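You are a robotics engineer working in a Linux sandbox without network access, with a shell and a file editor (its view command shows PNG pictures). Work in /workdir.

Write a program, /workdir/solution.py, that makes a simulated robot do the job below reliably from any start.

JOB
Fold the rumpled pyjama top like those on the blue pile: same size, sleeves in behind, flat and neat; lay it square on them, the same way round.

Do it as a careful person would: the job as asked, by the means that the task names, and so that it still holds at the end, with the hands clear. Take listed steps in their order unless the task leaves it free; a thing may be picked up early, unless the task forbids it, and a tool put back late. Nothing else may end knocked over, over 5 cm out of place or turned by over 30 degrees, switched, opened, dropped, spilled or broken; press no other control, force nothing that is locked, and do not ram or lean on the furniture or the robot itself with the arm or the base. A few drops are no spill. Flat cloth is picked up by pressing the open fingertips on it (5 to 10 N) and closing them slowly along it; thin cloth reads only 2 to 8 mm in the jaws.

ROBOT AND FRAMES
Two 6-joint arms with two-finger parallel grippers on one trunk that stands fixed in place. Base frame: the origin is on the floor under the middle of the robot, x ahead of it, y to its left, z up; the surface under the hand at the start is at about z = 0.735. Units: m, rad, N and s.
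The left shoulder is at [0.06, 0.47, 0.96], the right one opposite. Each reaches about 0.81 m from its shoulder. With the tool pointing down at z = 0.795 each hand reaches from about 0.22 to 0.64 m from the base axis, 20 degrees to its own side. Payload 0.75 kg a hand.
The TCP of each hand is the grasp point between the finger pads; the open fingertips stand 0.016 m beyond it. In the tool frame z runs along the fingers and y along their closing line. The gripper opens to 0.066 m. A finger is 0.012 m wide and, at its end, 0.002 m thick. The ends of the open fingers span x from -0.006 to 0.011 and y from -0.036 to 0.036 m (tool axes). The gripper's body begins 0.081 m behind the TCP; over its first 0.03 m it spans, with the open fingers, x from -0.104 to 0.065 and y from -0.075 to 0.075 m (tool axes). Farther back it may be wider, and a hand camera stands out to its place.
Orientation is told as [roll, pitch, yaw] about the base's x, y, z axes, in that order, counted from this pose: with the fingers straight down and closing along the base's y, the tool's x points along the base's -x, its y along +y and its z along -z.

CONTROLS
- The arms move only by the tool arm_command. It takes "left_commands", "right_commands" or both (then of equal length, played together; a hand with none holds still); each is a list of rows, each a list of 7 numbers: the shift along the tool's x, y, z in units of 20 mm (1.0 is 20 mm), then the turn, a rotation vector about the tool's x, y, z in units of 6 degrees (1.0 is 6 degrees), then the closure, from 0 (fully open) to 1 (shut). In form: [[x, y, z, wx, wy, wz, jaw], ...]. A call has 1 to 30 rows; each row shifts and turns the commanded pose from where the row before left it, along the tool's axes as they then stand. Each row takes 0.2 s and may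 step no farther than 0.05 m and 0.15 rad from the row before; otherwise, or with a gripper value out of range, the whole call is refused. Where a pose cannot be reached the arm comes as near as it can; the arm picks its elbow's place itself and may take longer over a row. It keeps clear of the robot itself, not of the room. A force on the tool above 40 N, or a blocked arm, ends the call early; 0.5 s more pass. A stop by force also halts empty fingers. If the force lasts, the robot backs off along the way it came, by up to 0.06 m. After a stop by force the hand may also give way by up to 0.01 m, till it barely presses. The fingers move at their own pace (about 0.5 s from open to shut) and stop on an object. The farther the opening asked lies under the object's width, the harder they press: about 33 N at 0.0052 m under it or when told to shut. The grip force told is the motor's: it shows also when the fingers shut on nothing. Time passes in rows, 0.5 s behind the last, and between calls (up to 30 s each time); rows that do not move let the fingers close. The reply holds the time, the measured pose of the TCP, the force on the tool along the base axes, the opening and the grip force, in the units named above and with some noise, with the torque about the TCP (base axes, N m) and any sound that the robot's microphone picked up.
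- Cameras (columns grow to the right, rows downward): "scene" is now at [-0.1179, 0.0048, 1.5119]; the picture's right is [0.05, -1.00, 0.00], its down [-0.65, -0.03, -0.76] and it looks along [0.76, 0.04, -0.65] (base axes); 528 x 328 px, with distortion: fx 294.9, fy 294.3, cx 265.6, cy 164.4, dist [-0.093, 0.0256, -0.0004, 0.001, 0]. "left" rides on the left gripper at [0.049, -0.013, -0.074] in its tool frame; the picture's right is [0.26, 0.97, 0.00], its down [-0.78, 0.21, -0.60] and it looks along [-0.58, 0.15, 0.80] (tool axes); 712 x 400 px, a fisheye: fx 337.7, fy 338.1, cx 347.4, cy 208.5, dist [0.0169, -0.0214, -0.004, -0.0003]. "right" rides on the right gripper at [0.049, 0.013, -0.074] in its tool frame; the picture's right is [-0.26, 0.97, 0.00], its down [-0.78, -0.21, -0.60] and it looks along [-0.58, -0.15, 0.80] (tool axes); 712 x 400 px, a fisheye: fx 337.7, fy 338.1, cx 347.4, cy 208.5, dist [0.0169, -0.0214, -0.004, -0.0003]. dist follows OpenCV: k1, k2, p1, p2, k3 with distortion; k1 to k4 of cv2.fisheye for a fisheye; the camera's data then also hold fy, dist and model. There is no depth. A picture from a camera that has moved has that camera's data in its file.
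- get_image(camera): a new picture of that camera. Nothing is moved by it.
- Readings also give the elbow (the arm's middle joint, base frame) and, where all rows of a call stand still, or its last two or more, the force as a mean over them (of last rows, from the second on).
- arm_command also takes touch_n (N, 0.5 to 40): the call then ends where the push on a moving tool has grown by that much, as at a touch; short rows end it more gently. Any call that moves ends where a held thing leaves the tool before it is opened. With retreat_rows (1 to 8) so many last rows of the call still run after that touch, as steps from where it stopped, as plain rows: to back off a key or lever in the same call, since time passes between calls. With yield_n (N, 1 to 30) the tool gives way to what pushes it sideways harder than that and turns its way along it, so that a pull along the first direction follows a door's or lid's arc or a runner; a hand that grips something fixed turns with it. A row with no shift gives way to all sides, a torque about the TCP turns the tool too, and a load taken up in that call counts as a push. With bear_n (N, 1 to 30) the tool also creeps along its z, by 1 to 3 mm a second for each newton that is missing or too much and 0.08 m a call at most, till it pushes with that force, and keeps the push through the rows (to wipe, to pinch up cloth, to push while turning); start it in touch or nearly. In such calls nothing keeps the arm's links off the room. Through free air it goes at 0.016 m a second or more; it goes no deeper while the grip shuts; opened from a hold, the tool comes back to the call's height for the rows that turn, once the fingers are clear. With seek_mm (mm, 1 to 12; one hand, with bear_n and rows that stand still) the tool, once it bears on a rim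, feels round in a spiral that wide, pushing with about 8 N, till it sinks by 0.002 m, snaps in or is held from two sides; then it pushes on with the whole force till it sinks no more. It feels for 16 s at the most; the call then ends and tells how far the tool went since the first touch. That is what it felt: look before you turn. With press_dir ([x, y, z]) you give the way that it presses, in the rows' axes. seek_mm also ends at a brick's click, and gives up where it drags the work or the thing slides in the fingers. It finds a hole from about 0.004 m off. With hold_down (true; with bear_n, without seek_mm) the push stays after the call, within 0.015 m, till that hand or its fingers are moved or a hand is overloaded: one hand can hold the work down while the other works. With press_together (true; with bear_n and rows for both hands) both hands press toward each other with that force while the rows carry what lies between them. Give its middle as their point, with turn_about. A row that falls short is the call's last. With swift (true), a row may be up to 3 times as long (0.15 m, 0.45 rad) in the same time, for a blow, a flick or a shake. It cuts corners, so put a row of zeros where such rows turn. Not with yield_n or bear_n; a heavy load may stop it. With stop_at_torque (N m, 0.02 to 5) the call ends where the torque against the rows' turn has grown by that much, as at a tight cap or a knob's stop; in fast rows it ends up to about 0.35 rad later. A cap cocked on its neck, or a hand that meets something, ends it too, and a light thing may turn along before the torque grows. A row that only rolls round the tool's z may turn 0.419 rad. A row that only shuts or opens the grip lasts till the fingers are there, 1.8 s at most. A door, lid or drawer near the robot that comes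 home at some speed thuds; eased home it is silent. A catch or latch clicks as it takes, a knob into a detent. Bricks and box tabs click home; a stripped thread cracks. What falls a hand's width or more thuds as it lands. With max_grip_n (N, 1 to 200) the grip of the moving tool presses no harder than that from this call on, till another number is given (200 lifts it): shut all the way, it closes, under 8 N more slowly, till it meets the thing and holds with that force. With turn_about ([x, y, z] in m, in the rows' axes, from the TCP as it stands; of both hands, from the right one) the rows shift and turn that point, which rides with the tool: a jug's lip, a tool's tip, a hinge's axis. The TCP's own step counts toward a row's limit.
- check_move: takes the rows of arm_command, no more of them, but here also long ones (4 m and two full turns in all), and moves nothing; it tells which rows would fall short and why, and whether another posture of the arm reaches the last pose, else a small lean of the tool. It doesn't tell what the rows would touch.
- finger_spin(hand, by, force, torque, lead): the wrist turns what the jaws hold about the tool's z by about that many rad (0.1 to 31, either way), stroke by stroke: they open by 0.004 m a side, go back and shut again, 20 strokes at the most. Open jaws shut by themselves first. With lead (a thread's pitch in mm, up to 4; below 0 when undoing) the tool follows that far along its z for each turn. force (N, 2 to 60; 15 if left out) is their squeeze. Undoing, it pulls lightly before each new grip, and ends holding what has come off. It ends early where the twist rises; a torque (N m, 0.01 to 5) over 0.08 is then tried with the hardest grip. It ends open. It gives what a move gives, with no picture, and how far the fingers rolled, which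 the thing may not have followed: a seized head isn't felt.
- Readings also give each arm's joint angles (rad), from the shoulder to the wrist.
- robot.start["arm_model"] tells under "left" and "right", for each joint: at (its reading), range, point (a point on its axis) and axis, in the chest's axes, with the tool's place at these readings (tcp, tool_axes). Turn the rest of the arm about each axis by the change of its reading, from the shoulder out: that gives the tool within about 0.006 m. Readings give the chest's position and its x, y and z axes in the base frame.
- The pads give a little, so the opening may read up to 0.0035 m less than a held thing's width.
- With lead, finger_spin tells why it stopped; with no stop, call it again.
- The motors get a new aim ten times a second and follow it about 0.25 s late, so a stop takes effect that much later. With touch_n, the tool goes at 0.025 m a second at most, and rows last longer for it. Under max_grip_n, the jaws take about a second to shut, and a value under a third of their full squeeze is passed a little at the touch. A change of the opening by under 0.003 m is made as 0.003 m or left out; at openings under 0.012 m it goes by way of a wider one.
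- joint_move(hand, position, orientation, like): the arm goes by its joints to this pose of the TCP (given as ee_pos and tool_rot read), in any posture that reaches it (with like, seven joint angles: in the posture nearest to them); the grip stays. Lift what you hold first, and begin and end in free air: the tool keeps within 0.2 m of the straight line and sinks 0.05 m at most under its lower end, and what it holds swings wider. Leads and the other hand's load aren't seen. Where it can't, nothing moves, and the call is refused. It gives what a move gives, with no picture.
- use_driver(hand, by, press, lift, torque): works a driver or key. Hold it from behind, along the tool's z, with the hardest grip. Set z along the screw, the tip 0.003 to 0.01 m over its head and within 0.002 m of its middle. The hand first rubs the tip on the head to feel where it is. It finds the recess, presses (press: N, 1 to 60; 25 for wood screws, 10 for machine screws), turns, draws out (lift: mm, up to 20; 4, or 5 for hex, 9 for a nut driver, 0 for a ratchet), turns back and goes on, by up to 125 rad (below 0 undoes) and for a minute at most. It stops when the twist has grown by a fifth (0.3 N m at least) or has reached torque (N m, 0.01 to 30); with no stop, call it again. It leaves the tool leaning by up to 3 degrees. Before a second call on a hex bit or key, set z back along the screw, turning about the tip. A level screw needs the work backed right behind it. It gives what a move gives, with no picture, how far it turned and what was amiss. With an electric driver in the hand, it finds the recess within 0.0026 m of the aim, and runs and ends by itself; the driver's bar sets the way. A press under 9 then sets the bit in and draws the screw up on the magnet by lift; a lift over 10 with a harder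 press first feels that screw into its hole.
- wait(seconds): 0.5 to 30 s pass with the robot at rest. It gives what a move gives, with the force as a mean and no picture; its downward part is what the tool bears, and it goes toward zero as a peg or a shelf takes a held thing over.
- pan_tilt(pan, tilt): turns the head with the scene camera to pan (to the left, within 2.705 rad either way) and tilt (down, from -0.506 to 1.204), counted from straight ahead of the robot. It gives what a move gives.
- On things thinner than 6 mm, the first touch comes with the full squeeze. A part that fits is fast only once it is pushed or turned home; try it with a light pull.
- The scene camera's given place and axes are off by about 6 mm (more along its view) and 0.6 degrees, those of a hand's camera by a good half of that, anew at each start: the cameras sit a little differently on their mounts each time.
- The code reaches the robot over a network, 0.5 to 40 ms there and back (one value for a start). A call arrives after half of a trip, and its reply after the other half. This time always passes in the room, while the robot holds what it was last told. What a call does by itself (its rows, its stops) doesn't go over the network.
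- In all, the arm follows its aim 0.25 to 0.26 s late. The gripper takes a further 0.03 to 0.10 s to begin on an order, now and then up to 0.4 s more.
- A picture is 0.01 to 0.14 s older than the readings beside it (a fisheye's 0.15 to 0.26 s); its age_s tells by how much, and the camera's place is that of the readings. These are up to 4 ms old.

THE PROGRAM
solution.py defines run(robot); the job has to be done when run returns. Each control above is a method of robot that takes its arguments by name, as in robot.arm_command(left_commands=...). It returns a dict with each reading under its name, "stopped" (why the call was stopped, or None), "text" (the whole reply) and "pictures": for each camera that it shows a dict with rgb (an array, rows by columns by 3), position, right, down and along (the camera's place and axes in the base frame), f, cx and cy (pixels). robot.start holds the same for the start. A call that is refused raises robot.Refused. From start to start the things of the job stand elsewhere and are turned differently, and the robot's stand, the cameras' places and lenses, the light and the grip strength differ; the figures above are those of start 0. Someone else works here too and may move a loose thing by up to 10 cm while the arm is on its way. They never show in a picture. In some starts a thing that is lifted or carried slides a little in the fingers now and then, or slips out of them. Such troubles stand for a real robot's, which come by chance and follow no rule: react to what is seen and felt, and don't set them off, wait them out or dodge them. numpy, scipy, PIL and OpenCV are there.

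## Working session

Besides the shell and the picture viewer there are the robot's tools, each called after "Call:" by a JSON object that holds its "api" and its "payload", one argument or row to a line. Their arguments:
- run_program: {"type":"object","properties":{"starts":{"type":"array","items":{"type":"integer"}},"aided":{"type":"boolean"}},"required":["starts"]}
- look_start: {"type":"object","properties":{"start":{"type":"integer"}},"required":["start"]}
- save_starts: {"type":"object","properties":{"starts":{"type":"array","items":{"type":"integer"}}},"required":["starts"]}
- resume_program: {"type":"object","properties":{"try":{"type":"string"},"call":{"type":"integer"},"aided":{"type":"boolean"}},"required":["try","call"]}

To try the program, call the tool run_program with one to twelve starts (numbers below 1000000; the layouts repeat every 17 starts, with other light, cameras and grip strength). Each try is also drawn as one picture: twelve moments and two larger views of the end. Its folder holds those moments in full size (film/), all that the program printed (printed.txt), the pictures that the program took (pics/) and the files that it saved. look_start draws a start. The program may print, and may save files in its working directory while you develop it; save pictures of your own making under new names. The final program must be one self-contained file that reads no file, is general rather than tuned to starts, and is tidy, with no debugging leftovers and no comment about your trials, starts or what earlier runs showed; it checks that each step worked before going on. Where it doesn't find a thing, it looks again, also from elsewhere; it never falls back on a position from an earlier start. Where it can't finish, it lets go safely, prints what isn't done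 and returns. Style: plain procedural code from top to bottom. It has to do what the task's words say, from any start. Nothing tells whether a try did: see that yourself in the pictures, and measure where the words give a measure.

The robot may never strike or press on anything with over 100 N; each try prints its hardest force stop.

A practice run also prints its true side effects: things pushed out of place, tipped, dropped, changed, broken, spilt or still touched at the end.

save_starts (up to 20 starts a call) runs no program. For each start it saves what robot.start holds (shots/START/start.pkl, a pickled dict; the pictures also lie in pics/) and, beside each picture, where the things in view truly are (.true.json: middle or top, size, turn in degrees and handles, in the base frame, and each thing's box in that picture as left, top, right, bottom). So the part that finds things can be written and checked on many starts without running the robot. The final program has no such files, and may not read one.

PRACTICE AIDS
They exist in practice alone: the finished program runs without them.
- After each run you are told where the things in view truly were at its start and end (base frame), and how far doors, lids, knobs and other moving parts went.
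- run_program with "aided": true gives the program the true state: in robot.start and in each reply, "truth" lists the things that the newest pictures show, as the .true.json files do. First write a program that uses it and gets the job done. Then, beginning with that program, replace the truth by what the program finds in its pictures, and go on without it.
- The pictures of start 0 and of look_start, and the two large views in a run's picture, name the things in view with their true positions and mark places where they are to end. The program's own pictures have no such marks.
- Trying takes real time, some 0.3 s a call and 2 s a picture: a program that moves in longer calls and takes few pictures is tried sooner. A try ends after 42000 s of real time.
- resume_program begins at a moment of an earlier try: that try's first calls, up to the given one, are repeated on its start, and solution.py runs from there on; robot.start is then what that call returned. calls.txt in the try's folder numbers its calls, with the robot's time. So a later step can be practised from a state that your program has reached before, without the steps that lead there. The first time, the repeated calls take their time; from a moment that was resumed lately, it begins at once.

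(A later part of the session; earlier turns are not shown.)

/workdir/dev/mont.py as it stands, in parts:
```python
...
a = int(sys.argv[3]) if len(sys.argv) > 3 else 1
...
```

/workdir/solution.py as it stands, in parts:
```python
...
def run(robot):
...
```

```bash
cd /workdir; grep -h "begin\|total" runs/009*/printed.txt runs/01*/printed.txt; cat runs/009*/printed.txt | cut -c1-200
```

```text
begin 02:10:03
total 254.19330286979675 02:14:17
begin 02:10:02
total 155.35799193382263 02:12:38
begin 02:10:02
total 174.23675894737244 02:12:57
begin 02:10:03
total 176.04665613174438 02:12:59
begin 02:10:03
total 178.95819425582886 02:13:02
begin 02:10:03
total 174.48955631256104 02:12:57
begin 02:10:03
 [2s] t=2.3 | l [0.25  0.449 1.049] e[ 1. -1. -1.] F[10. -2.  6.] w65.9 | r [ 0.35  -0.145  0.857] e[0. 5. 7.] F[0. 0. 4.] w65.9 
[0, 0, 0.05] h0 [1s] t=3.2 | r [ 0.347 -0.151  0.886] e[ -3.  -1. -14.] F[-0.  1. -7.] w65.9 
[0, 0, -0.05] h0 [1s] t=4.2 | r [ 0.35  -0.148  0.857] e[-0.  2.  7.] F[0. 2. 5.] w65.9 
[0.05, 0, 0] h0 [1s] t=5.1 | r [ 0.397 -0.15   0.853] e[-3. -0.  3.] F[-10.  -9.   1.] w65.9 
[-0.05, 0, 0] h0 [1s] t=6.0 | r [ 0.349 -0.152  0.839] e[ -1.  -2. -11.] F[10. 10. -4.] w65.9 
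[0, 0, 0.05] h1 [1s] t=7.2 | r [ 0.347 -0.153  0.887] e[ -3.  -3. -13.] F[-0. -0. -7.] w65.9 
[0, 0, -0.05] h1 [1s] t=8.3 | r [ 0.35  -0.149  0.857] e[-0.  1.  7.] F[2. 1. 4.] w65.9 
[0.05, 0, 0] h1 [1s] t=9.4 | r [ 0.397 -0.15   0.852] e[-3. -1.  2.] F[-10.  -8.   0.] w65.9 
[-0.05, 0, 0] h1 [1s] t=10.6 | r [ 0.349 -0.151  0.84 ] e[ -1.  -1. -10.] F[10. 10. -3.] w65.9 
[0, 0, 0.05] h3 [1s] t=12.1 | r [ 0.347 -0.153  0.886] e[ -3.  -3. -14.] F[ 1.  0. -7.] w65.9 
[0, 0, -0.05] h3 [1s] t=13.7 | r [ 0.35  -0.148  0.858] e[1. 2. 8.] F[2. 1. 5.] w65.9 
[0.05, 0, 0] h3 [1s] t=15.2 | r [ 0.399 -0.15   0.854] e[-1. -0.  5.] F[-10. -10.   1.] w65.9 
[-0.05, 0, 0] h3 [1s] t=16.8 | r [ 0.349 -0.152  0.84 ] e[ -1.  -2. -10.] F[10. 10. -4.] w65.9 
 [1s] t=18.1 | r [ 0.343 -0.148  0.773] e[3. 3. 8.] F[ 1. -0.  5.] w65.9 
bear [1s] t=19.4 | r [ 0.342 -0.147  0.762] e[ 2.  3. -3.] F[1. 1. 4.] w65.9 
bear [1s] t=20.8 | r [ 0.343 -0.147  0.755] e[  3.   3. -10.] F[-4. -6. 17.] w65.9 
bear [1s] t=22.7 | r [ 0.338 -0.143  0.753] e[ -2.   7. -12.] F[-6.  1.  8.] w0.0 
up [1s] t=23.8 | r [ 0.335 -0.153  0.784] e[ -2. -11. -20.] F[ 0. -2. -7.] w0.0 
stay [1s] t=24.9 | r [ 0.336 -0.153  0.784] e[ -2. -10. -19.] F[-1. -2. -7.] w0.0 
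wait t=27.4 | l [0.25  0.45  1.049] e[ 0. -0. -1.] F[10. -2.  5.] w65.9 | r [ 0.336 -0.153  0.784] e[ -2. -10. -19.] F[-1. -1. -6.] w0.0 
   T [[0.439, 0.031, 0.738], [0.5, 0.04, 0.737], [0.504, -0.034, 0.736], [0.492, 0.159, 0.737]] [0.549, 0.053, 0.737] 0.22 0.8
 [1s] t=29.2 | r [ 0.304 -0.302  0.941] e[ 4. -2. -9.] F[ 9.  7. -1.] w65.9 
 [2s] t=32.3 | l [0.491 0.041 0.873] e[-3.  5.  3.] F[-11.  12.   2.] w65.9 
 [12s] t=33.5 | l [0.495 0.036 0.785] e[ 1. -0. 10.] F[-4.  3.  5.] w65.9 
 [150s] t=39.0 | l [0.494 0.036 0.782] e[ 0. -0.  7.] F[-10.  10.   4.] w6.1 
 [68s] t=41.9 | l [0.497 0.033 1.176] e[  3.  -3. -24.] F[-1. -0. -9.] w4.5 
   T [[0.442, 0.021, 0.941], [0.528, -0.034, 1.053], [0.529, -0.066, 1.032], [0.527, 0.015, 0.896]] [0.553, -0.015, 1.032] 0.14 1.188
total 254.19330286979675 02:14:17
begin 02:10:02
 [2s] t=2.4 | l [0.253 0.449 1.049] e[ 3. -1. -1.] F[ 9. -1.  5.] w66.1 | r [ 0.35  -0.146  0.858] e[0. 4. 9.] F[1. 3. 4.] w66.1 
[0, 0, 0.05] h0 [1s] t=3.3 | r [ 0.347 -0.151  0.886] e[ -3.  -1. -14.] F[-0.  1. -6.] w66.1 
[0, 0, -0.05] h0 [1s] t=4.2 | r [ 0.351 -0.147  0.858] e[1. 3. 8.] F[1. 1. 5.] w66.1 
[0.05, 0, 0] h0 [1s] t=5.2 | r [ 0.398 -0.15   0.853] e[-2. -0.  3.] F[-10.  -9.   0.] w66.1 
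[-0.05, 0, 0] h0 [1s] t=6.1 | r [ 0.352 -0.151  0.84 ] e[  2.  -1. -10.] F[10. 11. -3.] w66.1 
[0, 0, 0.05] h1 [1s] t=7.2 | r [ 0.349 -0.153  0.886] e[ -1.  -3. -14.] F[ 0. -0. -8.] w66.1 
[0, 0, -0.05] h1 [1s] t=8.4 | r [ 0.352 -0.148  0.857] e[2. 2. 7.] F[2. 2. 5.] w66.1 
[0.05, 0, 0] h1 [1s] t=9.5 | r [ 0.398 -0.15   0.853] e[-1. -0.  3.] F[-12. -10.   1.] w66.1 
[-0.05, 0, 0] h1 [1s] t=10.7 | r [ 0.35  -0.151  0.84 ] e[  0.  -1. -10.] F[11. 10. -3.] w66.1 
[0, 0, 0.05] h3 [1s] t=12.2 | r [ 0.348 -0.153  0.887] e[ -2.  -3. -13.] F[ 0. -1. -8.] w66.1 
[0, 0, -0.05] h3 [1s] t=13.7 | r [ 0.351 -0.148  0.857] e[1. 2. 7.] F[1. 0. 5.] w66.1 
[0.05, 0, 0] h3 [1s] t=15.2 | r [ 0.399 -0.15   0.853] e[-1. -0.  3.] F[-12.  -9.  -0.] w66.1 
[-0.05, 0, 0] h3 [1s] t=16.8 | r [ 0.35  -0.152  0.84 ] e[ -0.  -2. -10.] F[11. 10. -3.] w66.1 
 [1s] t=18.1 | r [ 0.344 -0.147  0.773] e[4. 3. 8.] F[1. 2. 4.] w66.1 
bear [1s] t=19.5 | r [ 0.343 -0.146  0.76 ] e[ 3.  4. -5.] F[2. 2. 6.] w66.1 
bear [1s] t=20.8 | r [ 0.343 -0.146  0.753] e[  3.   4. -12.] F[-3. -4. 18.] w65.8 
bear [2s] t=23.7 | r [ 0.335 -0.138  0.753] e[ -5.  12. -12.] F[-6.  6. 11.] w0.0 
up [1s] t=24.7 | r [ 0.335 -0.154  0.78 ] e[  1. -16. -23.] F[-1. -0. -7.] w0.0 
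stay [1s] t=25.8 | r [ 0.336 -0.154  0.78 ] e[  1. -16. -22.] F[ 0. -2. -8.] w0.0 
wait t=28.3 | l [0.251 0.45  1.05 ] e[ 1.  0. -0.] F[ 9. -1.  5.] w66.1 | r [ 0.336 -0.154  0.78 ] e[  1. -16. -22.] F[ 0. -1. -9.] w0.0 
   T [[0.418, 0.057, 0.738], [0.467, 0.095, 0.737], [0.507, 0.032, 0.736], [0.402, 0.195, 0.737]] [0.504, 0.13, 0.737] 0.22 0.8
 [1s] t=30.1 | r [ 0.308 -0.304  0.94 ] e[  8.  -4. -10.] F[ 9.  6. -1.] w66.1 
 [2s] t=33.0 | l [0.462 0.093 0.872] e[-2.  5.  2.] F[-9.  9.  1.] w66.1 
 [12s] t=34.2 | l [0.467 0.085 0.785] e[ 3. -3. 10.] F[ 4. -3.  5.] w66.1 
 [52s] t=36.1 | l [0.467 0.086 0.783] e[ 3. -2.  8.] F[ 2. -2.  4.] w5.9 
 [66s] t=38.9 | l [0.466 0.086 1.18 ] e[  2.  -2. -19.] F[ 0. -1. -9.] w5.9 
   T [[0.5, 0.003, 0.964], [0.518, 0.036, 1.08], [0.519, -0.004, 1.058], [0.478, 0.048, 0.882]] [0.516, 0.063, 1.028] 0.12 1.207
total 155.35799193382263 02:12:38
begin 02:10:02
 [1s] t=2.2 | l [0.254 0.447 1.05 ] e[ 4. -3. -0.] F[ 9. -2.  3.] w66.0 | r [ 0.351 -0.147  0.86 ] e[ 1.  3. 10.] F[0. 1. 5.] w66.0 
[0, 0, 0.05] h0 [1s] t=3.1 | r [ 0.348 -0.152  0.887] e[ -2.  -2. -13.] F[-1.  1. -8.] w66.0 
[0, 0, -0.05] h0 [1s] t=4.0 | r [ 0.353 -0.148  0.859] e[3. 2. 9.] F[0. 2. 5.] w66.0 
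[0.05, 0, 0] h0 [1s] t=5.0 | r [ 0.4   -0.15   0.855] e[0. 0. 5.] F[-10. -10.   0.] w66.0 
[-0.05, 0, 0] h0 [1s] t=5.9 | r [ 0.353 -0.152  0.84 ] e[  3.  -2. -10.] F[10. 11. -4.] w66.0 
[0, 0, 0.05] h1 [1s] t=7.0 | r [ 0.348 -0.153  0.886] e[ -2.  -3. -14.] F[-0. -0. -8.] w66.0 
[0, 0, -0.05] h1 [1s] t=8.1 | r [ 0.352 -0.147  0.857] e[3. 3. 7.] F[2. 1. 5.] w66.0 
[0.05, 0, 0] h1 [1s] t=9.3 | r [ 0.399 -0.151  0.853] e[-1. -1.  3.] F[-10. -10.   1.] w66.0 
[-0.05, 0, 0] h1 [1s] t=10.4 | r [ 0.35  -0.152  0.842] e[-0. -2. -8.] F[11. 11. -4.] w66.0 
[0, 0, 0.05] h3 [1s] t=11.9 | r [ 0.348 -0.154  0.888] e[ -2.  -4. -12.] F[ 0.  1. -8.] w66.0 
[0, 0, -0.05] h3 [1s] t=13.4 | r [ 0.352 -0.148  0.858] e[2. 3. 8.] F[2. 1. 5.] w66.0 
[0.05, 0, 0] h3 [1s] t=15.0 | r [ 0.4   -0.148  0.855] e[-0.  2.  5.] F[-10. -10.   1.] w66.0 
[-0.05, 0, 0] h3 [1s] t=16.5 | r [ 0.35  -0.152  0.841] e[-0. -2. -9.] F[10. 11. -4.] w66.0 
 [1s] t=17.8 | r [ 0.344 -0.146  0.773] e[4. 4. 8.] F[2. 1. 4.] w66.0 
bear [1s] t=19.2 | r [ 0.343 -0.145  0.76 ] e[ 3.  5. -5.] F[ 0. -1.  4.] w66.0 
bear [1s] t=20.5 | r [ 0.343 -0.145  0.754] e[  3.   5. -11.] F[-2. -4. 18.] w65.7 
bear [2s] t=23.4 | r [ 0.336 -0.138  0.753] e[ -4.  12. -12.] F[-8.  1. 13.] w0.0 
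up [1s] t=24.4 | r [ 0.335 -0.152  0.78 ] e[ -1. -14. -23.] F[-1. -2. -8.] w0.0 
stay [1s] t=25.5 | r [ 0.335 -0.153  0.78 ] e[ -1. -14. -23.] F[ 1. -1. -8.] w0.0 
wait t=28.0 | l [0.253 0.449 1.049] e[ 3. -1. -1.] F[ 9. -2.  5.] w66.0 | r [ 0.335 -0.153  0.78 ] e[ -1. -14. -23.] F[-0. -2. -9.] w0.0 
   T [[0.438, 0.03, 0.738], [0.488, 0.065, 0.737], [0.525, 0.002, 0.736], [0.427, 0.168, 0.737]] [0.526, 0.1, 0.737] 0.22 0.8
 [1s] t=29.8 | r [ 0.307 -0.302  0.937] e[  7.  -2. -13.] F[ 9.  7. -2.] w66.0 
 [2s] t=32.9 | l [0.48  0.064 0.872] e[-5.  5.  2.] F[-9.  8.  2.] w66.0 
 [17s] t=34.2 | l [0.486 0.058 0.784] e[ 1. -1.  9.] F[-0. -0.  6.] w66.0 
 [55s] t=36.2 | l [0.486 0.057 0.782] e[ 1. -2.  7.] F[-3.  2.  3.] w7.5 
 [78s] t=38.9 | l [0.49  0.055 1.177] e[  5.  -4. -23.] F[ 0. -2. -7.] w7.5 
   T [[0.489, -0.051, 0.976], [0.536, -0.022, 1.09], [0.542, -0.052, 1.064], [0.525, 0.013, 0.904]] [0.552, 0.008, 1.064] 0.13 1.201
total 174.23675894737244 02:12:57
begin 02:10:03
 [2s] t=2.4 | l [0.252 0.448 1.05 ] e[ 2. -2. -0.] F[ 9. -3.  3.] w66.0 | r [ 0.352 -0.145  0.858] e[2. 5. 8.] F[2. 3. 6.] w66.0 
[0, 0, 0.05] h0 [1s] t=3.3 | r [ 0.348 -0.15   0.888] e[ -2.  -0. -12.] F[-1. -3. -7.] w66.0 
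[0, 0, -0.05] h0 [1s] t=4.2 | r [ 0.351 -0.146  0.863] e[ 1.  4. 13.] F[3. 3. 5.] w66.0 
[0.05, 0, 0] h0 [1s] t=5.2 | r [ 0.396 -0.147  0.856] e[-4.  3.  6.] F[-12. -10.  -0.] w66.0 
[-0.05, 0, 0] h0 [1s] t=6.1 | r [ 0.351 -0.149  0.843] e[ 1.  1. -7.] F[10. 10. -2.] w66.0 
[0, 0, 0.05] h1 [1s] t=7.2 | r [ 0.348 -0.151  0.89 ] e[ -2.  -1. -10.] F[-2. -2. -8.] w66.0 
[0, 0, -0.05] h1 [1s] t=8.4 | r [ 0.354 -0.145  0.858] e[4. 5. 8.] F[3. 3. 5.] w66.0 
[0.05, 0, 0] h1 [1s] t=9.5 | r [ 0.4   -0.15   0.854] e[-0. -0.  5.] F[-11. -11.  -1.] w66.0 
[-0.05, 0, 0] h1 [1s] t=10.7 | r [ 0.352 -0.152  0.842] e[ 2. -2. -8.] F[10. 11. -3.] w66.0 
[0, 0, 0.05] h3 [1s] t=12.2 | r [ 0.347 -0.154  0.889] e[ -3.  -4. -11.] F[-1. -2. -8.] w66.0 
[0, 0, -0.05] h3 [1s] t=13.8 | r [ 0.354 -0.146  0.857] e[4. 4. 7.] F[2. 3. 5.] w66.0 
[0.05, 0, 0] h3 [1s] t=15.3 | r [ 0.399 -0.15   0.853] e[-1.  0.  3.] F[-11.  -9.  -0.] w66.0 
[-0.05, 0, 0] h3 [1s] t=16.8 | r [ 0.35  -0.149  0.842] e[ 0.  1. -8.] F[11. 11. -2.] w66.0 
 [1s] t=18.2 | r [ 0.344 -0.147  0.772] e[4. 3. 7.] F[4. 3. 5.] w66.0 
bear [1s] t=19.5 | r [ 0.344 -0.147  0.759] e[ 4.  3. -6.] F[2. 1. 3.] w66.0 
bear [1s] t=20.9 | r [ 0.344 -0.147  0.751] e[  4.   3. -14.] F[-1. -3. 14.] w66.0 
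bear [2s] t=22.8 | r [ 0.343 -0.146  0.751] e[  3.   4. -14.] F[-6. -7.  8.] w0.0 
up [1s] t=23.7 | r [ 0.337 -0.154  0.781] e[ -6.  -8. -20.] F[-2. -2. -6.] w0.0 
stay [1s] t=24.9 | r [ 0.336 -0.154  0.781] e[ -6.  -8. -20.] F[-1. -2. -7.] w0.0 
wait t=27.4 | l [0.252 0.448 1.05 ] e[ 2. -2. -0.] F[ 9. -2.  3.] w66.0 | r [ 0.336 -0.154  0.781] e[ -6.  -8. -20.] F[-2. -2. -7.] w0.0 
   T [[0.379, 0.04, 0.738], [0.441, 0.047, 0.737], [0.442, -0.027, 0.736], [0.436, 0.166, 0.737]] [0.49, 0.059, 0.737] 0.22 0.8
 [1s] t=29.3 | r [ 0.304 -0.3    0.938] e[  4.   0. -12.] F[ 9.  6. -1.] w65.6 
 [2s] t=32.6 | l [0.434 0.048 0.874] e[-1.  5.  4.] F[-7.  9.  2.] w66.0 
 [13s] t=33.8 | l [0.436 0.042 0.782] e[ 1. -0.  7.] F[ 1. -0.  5.] w66.0 
 [61s] t=35.9 | l [0.434 0.042 0.78 ] e[-1. -1.  5.] F[-5.  4.  4.] w4.4 
 [78s] t=38.7 | l [0.44 0.04 1.18] e[  5.  -3. -20.] F[ 1. -3. -7.] w4.4 
   T [[0.395, 0.019, 0.948], [0.489, -0.007, 1.032], [0.509, -0.046, 1.023], [0.489, 0.039, 0.899]] [0.502, 0.011, 1.019] 0.14 1.194
total 176.04665613174438 02:12:59
begin 02:10:03
 [1s] t=2.1 | l [0.253 0.449 1.05 ] e[ 3. -1.  0.] F[ 9. -1.  3.] w66.0 | r [ 0.348 -0.149  0.845] e[-3.  1. -5.] F[10. 12. -3.] w66.0 
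[0, 0, 0.05] h0 [1s] t=3.1 | r [ 0.345 -0.153  0.887] e[ -5.  -3. -13.] F[-2. -1. -9.] w66.0 
[0, 0, -0.05] h0 [1s] t=4.0 | r [ 0.352 -0.147  0.86 ] e[ 2.  3. 10.] F[3. 3. 5.] w66.0 
[0.05, 0, 0] h0 [1s] t=4.9 | r [ 0.399 -0.149  0.854] e[-1.  1.  4.] F[-11. -11.  -1.] w66.0 
[-0.05, 0, 0] h0 [1s] t=5.9 | r [ 0.351 -0.15   0.841] e[ 1.  0. -9.] F[13. 12. -2.] w66.0 
[0, 0, 0.05] h1 [1s] t=7.0 | r [ 0.348 -0.152  0.887] e[ -2.  -2. -13.] F[-1. -2. -9.] w66.0 
[0, 0, -0.05] h1 [1s] t=8.1 | r [ 0.353 -0.147  0.859] e[3. 3. 9.] F[2. 3. 6.] w66.0 
[0.05, 0, 0] h1 [1s] t=9.2 | r [ 0.397 -0.149  0.854] e[-3.  1.  4.] F[-12. -11.  -0.] w66.0 
[-0.05, 0, 0] h1 [1s] t=10.4 | r [ 0.349 -0.15   0.841] e[-1.  0. -9.] F[12. 11. -4.] w66.0 
[0, 0, 0.05] h3 [1s] t=11.9 | r [ 0.345 -0.153  0.886] e[ -5.  -3. -14.] F[-1. -0. -8.] w66.0 
[0, 0, -0.05] h3 [1s] t=13.4 | r [ 0.351 -0.147  0.858] e[1. 3. 9.] F[2. 3. 6.] w66.0 
[0.05, 0, 0] h3 [1s] t=15.0 | r [ 0.399 -0.15   0.854] e[-1.  0.  4.] F[-12. -11.   0.] w66.0 
[-0.05, 0, 0] h3 [1s] t=16.5 | r [ 0.35  -0.151  0.843] e[-0. -1. -7.] F[12. 12. -2.] w66.0 
 [1s] t=17.8 | r [ 0.344 -0.145  0.776] e[ 4.  5. 11.] F[4. 3. 5.] w66.0 
bear [1s] t=19.1 | r [ 0.344 -0.145  0.764] e[ 4.  5. -1.] F[3. 3. 5.] w66.0 
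bear [1s] t=20.5 | r [ 0.343 -0.145  0.751] e[  3.   5. -14.] F[3. 2. 5.] w66.0 
bear [1s] t=22.4 | r [ 0.352 -0.152  0.751] e[ 12.  -3. -14.] F[ 6. -6. 11.] w0.0 
up [1s] t=23.3 | r [ 0.336 -0.152  0.778] e[-17.   0. -23.] F[-3. -1. -8.] w0.0 
stay [1s] t=24.4 | r [ 0.335 -0.153  0.778] e[-17.  -0. -22.] F[-3. -2. -8.] w0.0 
wait t=27.0 | l [0.252 0.45  1.05 ] e[3. 0. 0.] F[10. -2.  4.] w66.0 | r [ 0.335 -0.153  0.778] e[-17.  -0. -22.] F[ -2.  -2. -10.] w0.0 
   T [[0.445, 0.025, 0.738], [0.507, 0.03, 0.737], [0.506, -0.044, 0.736], [0.506, 0.149, 0.737]] [0.557, 0.04, 0.737] 0.22 0.8
 [1s] t=28.8 | r [ 0.296 -0.292  0.939] e[ -4.   8. -11.] F[10.  8. -1.] w66.0 
 [2s] t=32.1 | l [0.498 0.03  0.872] e[-3.  4.  2.] F[-10.  12.   3.] w66.0 
 [12s] t=33.2 | l [0.501 0.025 0.785] e[ 0. -1. 10.] F[ 3. -4.  5.] w66.0 
 [58s] t=35.3 | l [0.502 0.026 0.782] e[1. 0. 7.] F[-6.  8.  4.] w4.2 
 [85s] t=38.1 | l [0.503 0.023 1.174] e[  2.  -3. -26.] F[-0. -2. -6.] w4.0 
   T [[0.454, -0.009, 0.94], [0.534, -0.039, 1.058], [0.546, -0.07, 1.043], [0.54, 0.006, 0.9]] [0.554, -0.014, 1.036] 0.14 1.202
total 178.95819425582886 02:13:02
begin 02:10:03
 [1s] t=2.4 | l [0.252 0.449 1.049] e[ 2. -1. -1.] F[10. -3.  4.] w66.0 | r [ 0.349 -0.146  0.856] e[-1.  4.  6.] F[3. 4. 3.] w66.0 
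[0, 0, 0.05] h0 [1s] t=3.4 | r [ 0.347 -0.151  0.887] e[ -3.  -1. -13.] F[-2. -1. -8.] w66.0 
[0, 0, -0.05] h0 [1s] t=4.3 | r [ 0.351 -0.147  0.861] e[ 1.  3. 11.] F[2. 3. 5.] w66.0 
[0.05, 0, 0] h0 [1s] t=5.2 | r [ 0.397 -0.149  0.853] e[-3.  1.  3.] F[-11. -10.  -1.] w66.0 
[-0.05, 0, 0] h0 [1s] t=6.1 | r [ 0.351 -0.15   0.842] e[ 1.  0. -8.] F[10. 11. -3.] w66.0 
[0, 0, 0.05] h1 [1s] t=7.2 | r [ 0.349 -0.151  0.887] e[ -1.  -1. -13.] F[-2. -1. -9.] w66.0 
[0, 0, -0.05] h1 [1s] t=8.3 | r [ 0.352 -0.147  0.856] e[2. 3. 6.] F[2. 3. 6.] w66.0 
[0.05, 0, 0] h1 [1s] t=9.4 | r [ 0.398 -0.148  0.853] e[-2.  2.  3.] F[-12. -10.  -0.] w66.0 
[-0.05, 0, 0] h1 [1s] t=10.6 | r [ 0.349 -0.152  0.842] e[-1. -2. -8.] F[11. 10. -3.] w66.0 
[0, 0, 0.05] h3 [1s] t=12.1 | r [ 0.348 -0.153  0.888] e[ -2.  -3. -12.] F[-1. -3. -8.] w66.0 
[0, 0, -0.05] h3 [1s] t=13.6 | r [ 0.351 -0.148  0.858] e[1. 3. 8.] F[2. 3. 5.] w66.0 
[0.05, 0, 0] h3 [1s] t=15.1 | r [ 0.396 -0.148  0.854] e[-4.  3.  4.] F[-11. -11.  -0.] w66.0 
[-0.05, 0, 0] h3 [1s] t=16.6 | r [ 0.349 -0.15   0.84 ] e[ -1.  -0. -10.] F[10. 10. -2.] w66.0 
 [1s] t=17.9 | r [ 0.343 -0.149  0.77 ] e[3. 1. 5.] F[3. 2. 5.] w66.0 
bear [1s] t=19.2 | r [ 0.343 -0.148  0.758] e[ 3.  2. -7.] F[4. 2. 4.] w66.0 
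bear [1s] t=20.5 | r [ 0.343 -0.148  0.75 ] e[  3.   2. -15.] F[-3. -3. 14.] w66.0 
bear [2s] t=22.4 | r [ 0.35  -0.154  0.749] e[ 10.  -4. -16.] F[ 4. -6.  9.] w0.0 
up [1s] t=23.4 | r [ 0.337 -0.156  0.779] e[-13.  -2. -20.] F[-2. -4. -6.] w0.0 
stay [1s] t=24.5 | r [ 0.337 -0.156  0.779] e[-14.  -2. -20.] F[-2. -3. -8.] w0.0 
wait t=27.0 | l [0.252 0.449 1.049] e[ 2. -1. -1.] F[ 8. -2.  3.] w66.0 | r [ 0.337 -0.156  0.779] e[-14.  -2. -20.] F[-2. -3. -8.] w0.0 
   T [[0.44, 0.014, 0.738], [0.478, 0.062, 0.737], [0.531, 0.012, 0.736], [0.39, 0.143, 0.737]] [0.505, 0.106, 0.737] 0.22 0.8
 [1s] t=28.7 | r [ 0.297 -0.293  0.94 ] e[-3.  7. -9.] F[ 8.  7. -0.] w65.6 
 [2s] t=31.8 | l [0.476 0.058 0.873] e[-1.  3.  3.] F[-9.  9.  2.] w66.0 
 [15s] t=33.0 | l [0.479 0.052 0.786] e[ 2. -3. 11.] F[ 4. -2.  5.] w66.0 
 [64s] t=35.2 | l [0.478 0.052 0.784] e[ 1. -3.  9.] F[ 2. -1.  3.] w7.0 
 [73s] t=37.9 | l [0.48  0.052 1.178] e[  3.  -3. -21.] F[-0. -1. -8.] w7.0 
   T [[0.5, -0.044, 0.965], [0.543, -0.005, 1.094], [0.556, -0.038, 1.067], [0.493, 0.016, 0.917]] [0.54, 0.019, 1.066] 0.12 1.206
total 174.48955631256104 02:12:57grep: runs/01*/printed.txt: No such file or directory
```

```bash
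cd /workdir
python3 - <<'EOF'
import numpy as np, cv2
from PIL import Image
out=[]
for s in [0,2,4,5,13,14,15,16]:
    im=np.array(Image.open(f'shots/{s}/pics/000_scene.png').convert('RGB')).astype(np.float32)
    b=cv2.GaussianBlur(im,(0,0),0.7)
    R,G,B=b[...,0],b[...,1],b[...,2]
    u=(B-R)/(B+R+12); v=(B-G)/(B+G+12)
    m=(u>0.14)&(v>-0.02)
    n,l,st,_=cv2.connectedComponentsWithStats(m.astype(np.uint8))
    big=[i for i in range(1,n) if st[i,4]>30]
    core=cv2.erode(np.isin(l,big).astype(np.uint8),np.ones((3,3)))>0
    mat=(G>R*1.3)&(G>B*1.08)&(G>25)
    print(s,[int(st[i,4]) for i in big],'cloth u',np.percentile(u[core],[2,50]).round(2),'v',np.percentile(v[core],[2,50]).round(2),'mat u,v',np.median(u[mat]).round(2),np.percentile(v[mat],[50,99]).round(2))
    for c in ('left','right'):
        im=np.array(Image.open(f'shots/{s}/pics/000_{c}.png').convert('RGB')).astype(np.float32)
        b=cv2.GaussianBlur(im,(0,0),1.0)
        R,G,B=b[...,0],b[...,1],b[...,2]
        u=(B-R)/(B+R+12); v=(B-G)/(B+G+12)
        m=(u>0.14)&(v>-0.02)
        n,l,st,_=cv2.connectedComponentsWithStats(m.astype(np.uint8))
        print('    ',c,[int(st[i,4]) for i in range(1,n) if st[i,4]>30], np.median(u[m]).round(2), np.median(v[m]).round(2))
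im=np.array(Image.open('runs/006_start0/pics/048_left.png').convert('RGB')).astype(float)
print([im[y-3:y+3,x-3:x+3].mean((0,1)).round() for x,y in [(300,150),(340,130),(250,300),(500,300),(150,220),(450,120)]])
EOF
```

```text
0 [2197, 2746] cloth u [0.19 0.22] v [0.07 0.09] mat u,v 0.07 [-0.09 -0.05]
     left [15777, 9782, 193, 184] 0.22 0.09
     right [7564, 60, 55, 2468, 1660] 0.23 0.09
2 [1028, 1154] cloth u [0.14 0.15] v [0.04 0.05] mat u,v -0.02 [-0.14 -0.09]
     left [3932, 111, 5359, 320, 1142, 213, 370] 0.15 0.06
     right [10065, 433, 42] 0.17 0.06
4 [1380, 1450] cloth u [0.16 0.19] v [0.06 0.09] mat u,v 0.04 [-0.09 -0.04]
     left [13820, 14092, 585] 0.24 0.1
     right [2014, 3113, 7470] 0.22 0.09
5 [4265] cloth u [0.18 0.21] v [0.07 0.09] mat u,v 0.06 [-0.09 -0.05]
     left [26573, 478] 0.23 0.09
     right [3091, 1364, 3839, 212] 0.21 0.08
13 [742, 1274] cloth u [0.18 0.22] v [0.07 0.08] mat u,v 0.07 [-0.1  -0.08]
     left [7458, 9027, 147, 147] 0.21 0.08
     right [1057, 8260, 1434] 0.18 0.07
14 [2355, 2230, 58] cloth u [0.21 0.25] v [0.08 0.09] mat u,v 0.1 [-0.08 -0.04]
     left [18635, 8011, 203] 0.25 0.09
     right [10488, 3145, 31] 0.24 0.09
15 [370, 89, 1177] cloth u [0.14 0.16] v [0.04 0.06] mat u,v 0.0 [-0.13 -0.08]
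     left [3192, 1557, 434, 1828, 33, 283, 7618, 105, 34] 0.15 0.05
     right [6637, 279] 0.15 0.04
16 [1346, 1423] cloth u [0.18 0.21] v [0.07 0.08] mat u,v 0.06 [-0.09 -0.05]
     left [14275, 10829, 34] 0.19 0.08
     right [5347, 623, 42] 0.19 0.07
[array([31., 39., 41.]), array([34., 40., 41.]), array([15., 20., 23.]), array([19., 16., 13.]), array([25., 24., 19.]), array([138., 130., 111.])]
```

```bash
cd /workdir; cat > dev/p1_core.py <<'EOF'
"""Spread a rumpled pyjama top, fold it like those on the pile and lay it on them."""
import cv2
import numpy as np
from scipy import ndimage, optimize
from scipy.spatial.transform import Rotation

HANDS = ("left", "right")
SIDE = {"left": 1.0, "right": -1.0}
OTHER = {"left": "right", "right": "left"}
SHOULDER = {"left": np.array([0.06, 0.47, 0.96]), "right": np.array([0.06, -0.47, 0.96])}
TOOL_DOWN = np.diag([-1.0, 1.0, -1.0])
UP = np.array([0.0, 0.0, 1.0])
TOOL_LENGTH = 0.2       # wrist to TCP
WRIST_REACH = 0.58      # shoulder to wrist, with the elbow still a little bent
FULL_OPENING = 0.066
TABLE_Z = 0.735

CELL = 0.002            # the map of the table: rows run along x, columns along y
MAP_X = np.arange(0.16, 0.92, CELL)
MAP_Y = np.arange(-0.50, 0.66, CELL)
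MAP_XY = np.stack(np.meshgrid(MAP_X, MAP_Y, indexing="ij"), axis=-1)

state = {}


# ---------------------------------------------------------------- geometry

def unit(v):
    return np.asarray(v, float) / (np.linalg.norm(v) + 1e-12)


def heading(v):
    return np.arctan2(v[1], v[0])


def direction(angle):
    return np.array([np.cos(angle), np.sin(angle)])


def wrap(angle):
    return (angle + np.pi) % (2 * np.pi) - np.pi


def at(xy, z):
    return np.array([xy[0], xy[1], z])


def tool_axes(yaw, tilt, roll=0.0):
    """Fingers leaning by tilt from straight down toward the heading yaw, rolled about themselves."""
    lean = Rotation.from_euler("ZY", [yaw, -tilt]).as_matrix()
    return lean @ TOOL_DOWN @ Rotation.from_euler("z", roll).as_matrix()


def arm_heading(hand, point):
    return heading(np.asarray(point)[:2] - SHOULDER[hand][:2])


def stretch(hand, point, axes):
    return np.linalg.norm(point - TOOL_LENGTH * axes[:, 2] - SHOULDER[hand])


def reaching(hand, point, tilt=0.0, yaw=None, roll=0.0, most=2.0):
    """The least leaning tool, from tilt on, with which the arm gets to the point."""
    point = np.asarray(point, float)
    yaw = arm_heading(hand, point) if yaw is None else yaw
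    while tilt < most and stretch(hand, point, tool_axes(yaw, tilt, roll)) > WRIST_REACH:
        tilt += 0.02
    return tool_axes(yaw, tilt, roll)


# ---------------------------------------------------------------- motion

def measured(hand):
    reading = state["reading"]
    turn = Rotation.from_euler("xyz", reading[hand + "_tool_rot"]).as_matrix()
    return np.array(reading[hand + "_ee_pos"]), turn @ TOOL_DOWN


def place(hand):
    return state["aim"][hand][0]


def axes_of(hand):
    return state["aim"][hand][1]


def holding(hand):
    return state["jaw"][hand] == 1.0 and state["reading"][hand + "_width"] > 0.0006


def closure(opening):
    return 1.0 - opening / FULL_OPENING


def play(paths, **options):
    """Run one row for each (point, axes, closure) of the hands' paths; True if all were run."""
    count = len(next(iter(paths.values())))
    for first in range(0, count, 30):
        commands = {}
        for hand, path in paths.items():
            point, axes = state["aim"][hand]
            rows = []
            for next_point, next_axes, jaw in path[first:first + 30]:
                shift = axes.T @ (next_point - point) / 0.02
                turn = Rotation.from_matrix(axes.T @ next_axes).as_rotvec() / np.radians(6)
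                rows.append([float(v) for v in (*shift, *turn, jaw)])
                point, axes = next_point, next_axes
            commands[hand + "_commands"] = rows
            state["aim"][hand] = (point, axes)
            state["jaw"][hand] = jaw
        reply = state["reading"] = state["robot"].arm_command(**commands, **options)
        if reply["stopped"] or "out of reach" in reply["text"]:
            for hand in paths:
                state["aim"][hand] = measured(hand)
            return False
    return True


def within_reach(hand, point, axes):
    """The pose itself, or the nearest one that the arm can take."""
    outward = unit(point - SHOULDER[hand])
    for _ in range(40):
        if stretch(hand, point, axes) <= WRIST_REACH + 0.012:
            return point, axes
        axes = Rotation.from_rotvec(0.01 * unit(np.cross(axes[:, 2], outward))).as_matrix() @ axes
    return point - outward * (stretch(hand, point, axes) - WRIST_REACH - 0.012), axes


def follow(*legs, step=0.045, rest=0, **options):
    """Move through waypoints; each leg maps a hand to (point, axes) or (point, axes, closure)."""
    hands = [hand for hand in HANDS if any(hand in leg for leg in legs)]
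    last = {hand: (*state["aim"][hand], state["jaw"][hand]) for hand in hands}
    paths = {hand: [] for hand in hands}
    for leg in legs:
        goals, turns, count = {}, {}, 1
        for hand in hands:
            goal = leg.get(hand, last[hand])
            goals[hand] = (np.asarray(goal[0], float), goal[1], goal[2] if len(goal) > 2 else last[hand][2])
            turns[hand] = Rotation.from_matrix(last[hand][1].T @ goal[1]).as_rotvec()
            way = np.linalg.norm(goals[hand][0] - last[hand][0])
            count = max(count, int(np.ceil(way / step)), int(np.ceil(np.linalg.norm(turns[hand]) / 0.11)))
        for hand in hands:
            (point, axes, jaw), (end, _, end_jaw) = last[hand], goals[hand]
            for share in np.arange(1, count + 1) / count:
                turned = axes @ Rotation.from_rotvec(turns[hand] * share).as_matrix()
                pose = within_reach(hand, point + (end - point) * share, turned)
                paths[hand].append((*pose, end_jaw if share == 1 else jaw + (end_jaw - jaw) * share))
        last = goals
    return play({hand: small_steps(hand, path) + path[-1:] * rest for hand, path in paths.items()}, **options)


def small_steps(hand, path):
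    """The path with every row cut down to what one row may do."""
    point, axes = state["aim"][hand]
    result = []
    for goal, goal_axes, jaw in path:
        turn = Rotation.from_matrix(axes.T @ goal_axes).as_rotvec()
        point = point + (goal - point) * min(1.0, 0.0495 / (np.linalg.norm(goal - point) + 1e-9))
        axes = axes @ Rotation.from_rotvec(turn * min(1.0, 0.148 / (np.linalg.norm(turn) + 1e-9))).as_matrix()
        result.append((point, axes, jaw))
    return result


def set_jaws(hands, jaw, rows=2, **options):
    """Open or shut at a steady pace; the slight wiggle keeps each row at its usual length."""
    paths = {}
    for hand in hands:
        point, axes = state["aim"][hand]
        paths[hand] = [(point + axes[:, 0] * 0.0002 * (k % 2), axes, float(value))
                       for k, value in zip(range(rows, 0, -1), np.linspace(state["jaw"][hand], jaw, rows + 1)[1:])]
    return play(paths, **options)


def parked(hand):
    point = np.array([0.24, SIDE[hand] * 0.50, 1.03])
    return point, reaching(hand, point, 0.3), 0.0


def turn_head(pan, tilt):
    if state.get("head") != (pan, tilt):
        state["reading"] = state["robot"].pan_tilt(pan=pan, tilt=tilt)
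        state["head"] = (pan, tilt)


# ---------------------------------------------------------------- pictures

def picture(camera):
    pic = dict(state["robot"].get_image(camera=camera)["pictures"][camera])
    pic["camera"] = camera
    return pic


def camera_axes(pic):
    return np.stack([pic["right"], pic["down"], pic["along"]])


def project(pic, points):
    """Pixels (column, row) of points in the base frame."""
    local = (np.asarray(points, float) - pic["position"]) @ camera_axes(pic).T
    x, y, z = local[..., 0], local[..., 1], local[..., 2]
    k = pic["dist"]
    if pic["model"] == "fisheye":
        radius = np.hypot(x, y) + 1e-9
        angle = np.minimum(np.arctan2(radius, z), 1.4)
        scale = angle * (1 + k[0] * angle ** 2 + k[1] * angle ** 4 + k[2] * angle ** 6 + k[3] * angle ** 8) / radius
        u, v = x * scale, y * scale
    else:
        x, y = x / np.maximum(z, 1e-3), y / np.maximum(z, 1e-3)
        r2 = np.minimum(x * x + y * y, 2.0)
        scale = 1 + k[0] * r2 + k[1] * r2 ** 2 + k[4] * r2 ** 3
        u = x * scale + 2 * k[2] * x * y + k[3] * (r2 + 2 * x * x)
        v = y * scale + k[2] * (r2 + 2 * y * y) + 2 * k[3] * x * y
    return np.stack([pic["f"] * u + pic["cx"], pic["fy"] * v + pic["cy"]], axis=-1)


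def rays(pic, pixels):
    """Unit directions in the base frame through pixels (column, row)."""
    lens = np.array([[pic["f"], 0, pic["cx"]], [0, pic["fy"], pic["cy"]], [0, 0, 1.0]])
    undistort = cv2.fisheye.undistortPoints if pic["model"] == "fisheye" else cv2.undistortPoints
    flat = undistort(np.asarray(pixels, float).reshape(-1, 1, 2), lens, np.asarray(pic["dist"], float))[:, 0]
    result = np.column_stack([flat, np.ones(len(flat))]) @ camera_axes(pic)
    return result / np.linalg.norm(result, axis=1, keepdims=True)


def sample(pic, image, points, outside=0.0):
    """The image's values at the pixels of an array of points."""
    pixels = project(pic, points).astype(np.float32)
    shape = pixels.shape[:-1]
    pixels = pixels.reshape(shape[0], -1, 2)
    values = cv2.remap(image.astype(np.float32), pixels[..., 0], pixels[..., 1], cv2.INTER_LINEAR,
                       borderValue=outside)
    return values.reshape(shape + image.shape[2:])


def map_points(z):
    return np.dstack([MAP_XY, np.full(MAP_XY.shape[:2], z)])


def hues(pic):
    """Blue against red and against green, as logarithms, and the brightness."""
    rgb = cv2.GaussianBlur(pic["rgb"].astype(np.float32), (0, 0), 0.7 if pic["camera"] == "scene" else 1.3) + 4
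    return np.log(rgb[..., 2] / rgb[..., 0]), np.log(rgb[..., 2] / rgb[..., 1]), rgb.mean(axis=2)


def learn_table_colour(pic):
    """Each camera has its own colour cast; the bare table serves as its grey card."""
    values = sample(pic, np.dstack(hues(pic)), map_points(TABLE_Z)[80:280:3, 130:500:3]).reshape(-1, 3)
    values = values[values[:, 2] > 0.6 * np.percentile(values[:, 2], 90)]
    warm = values[values[:, 0] < np.percentile(values[:, 0], 20) + 0.12]
    state["cast"][pic["camera"]] = np.median(warm[:, :2], axis=0)


def blueness(pic):
    """About 0 on the table, the wall and the mat, 0.5 on the cloth's outline and 1 on the cloth."""
    red, green, _ = hues(pic)
    cast = state["cast"][pic["camera"]]
    return np.minimum((red - cast[0]) / 0.92, (green - cast[1] - 0.05) / 0.43)


def cloth_pixels(pic):
    blue = blueness(pic)
    sure = ndimage.binary_opening(blue > 0.68, np.ones((2, 2)))
    return ndimage.binary_dilation(sure, iterations=3 if pic["camera"] == "scene" else 8, mask=blue > 0.5)


def largest(mask):
    labels, count = ndimage.label(mask)
    return labels == 1 + np.argmax(np.bincount(labels.ravel())[1:]) if count else mask
EOF
cat > dev/tst.py <<'EOF'
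import sys, json, glob, pickle, numpy as np, cv2
from PIL import Image
np.set_printoptions(precision=3, suppress=True, linewidth=200)
for _f in sorted(glob.glob('/workdir/dev/p[0-9]_*.py')): exec(compile(open(_f).read(), _f, 'exec'))
def load(f):
    pic = {k: (np.array(v) if isinstance(v, list) else v) for k, v in json.load(open(f[:-4] + '.json')).items()}
    pic['rgb'] = np.array(Image.open(f).convert('RGB'))
    pic['camera'] = f[:-4].split('_')[-1]
    return pic
def setup(start):
    st = pickle.load(open(f'/workdir/shots/{start}/start.pkl', 'rb'))
    state['cast'] = {}
    P = {}
    for c, p in st['pictures'].items():
        P[c] = dict(p, camera=c); learn_table_colour(P[c])
    return P
def sheet(ims, cols, name='a'):
    h, w = max(i.shape[0] for i in ims), max(i.shape[1] for i in ims)
    W = np.zeros((h * ((len(ims) + cols - 1) // cols), w * cols, 3), np.uint8)
    for k, i in enumerate(ims): W[h * (k // cols):h * (k // cols) + i.shape[0], w * (k % cols):w * (k % cols) + i.shape[1]] = i
    Image.fromarray(W).save(f'/workdir/pics/{name}.png'); print(W.shape)
def outline(img, m, col=(255, 0, 0)):
    img = np.ascontiguousarray(img).astype(np.uint8)
    cv2.drawContours(img, cv2.findContours(m.astype(np.uint8), cv2.RETR_LIST, cv2.CHAIN_APPROX_NONE)[0], -1, col, 1)
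    return img
EOF
cat > /tmp/t.py <<'EOF'
exec(open('/workdir/dev/tst.py').read())
ims=[]
for s in [0,2,5,13,15,16]:
    P=setup(s); print(s,{k:v.round(2) for k,v in state['cast'].items()})
    p=P['scene']; pts=map_points(0.777)
    top=sample(p,p['rgb'],pts); m=sample(p,cloth_pixels(p),pts)>0.5
    ims.append(outline(top*1.3,m)[::-1,::-1][60:,:480])
setup(0)
for f in ['006_start0/pics/048_left','007_start0/pics/065_right','007_start0/pics/062_scene']:
    p=load(f'/workdir/runs/{f}.png'); ims.append(cv2.resize(outline(p['rgb'],cloth_pixels(p)),(480,280),interpolation=cv2.INTER_AREA))
sheet(ims,3)
EOF
python3 /tmp/t.py
```

```text
0 {'scene': array([-0.38, -0.26], dtype=float32), 'right': array([-0.3, -0.2], dtype=float32), 'left': array([-0.35, -0.23], dtype=float32)}
2 {'scene': array([-0.58, -0.36], dtype=float32), 'right': array([-0.48, -0.31], dtype=float32), 'left': array([-0.54, -0.33], dtype=float32)}
5 {'scene': array([-0.41, -0.26], dtype=float32), 'right': array([-0.36, -0.24], dtype=float32), 'left': array([-0.36, -0.24], dtype=float32)}
13 {'scene': array([-0.38, -0.26], dtype=float32), 'right': array([-0.42, -0.28], dtype=float32), 'left': array([-0.37, -0.26], dtype=float32)}
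15 {'scene': array([-0.52, -0.33], dtype=float32), 'right': array([-0.51, -0.33], dtype=float32), 'left': array([-0.53, -0.34], dtype=float32)}
16 {'scene': array([-0.39, -0.26], dtype=float32), 'right': array([-0.38, -0.25], dtype=float32), 'left': array([-0.4 , -0.25], dtype=float32)}
(960, 1440, 3)
```

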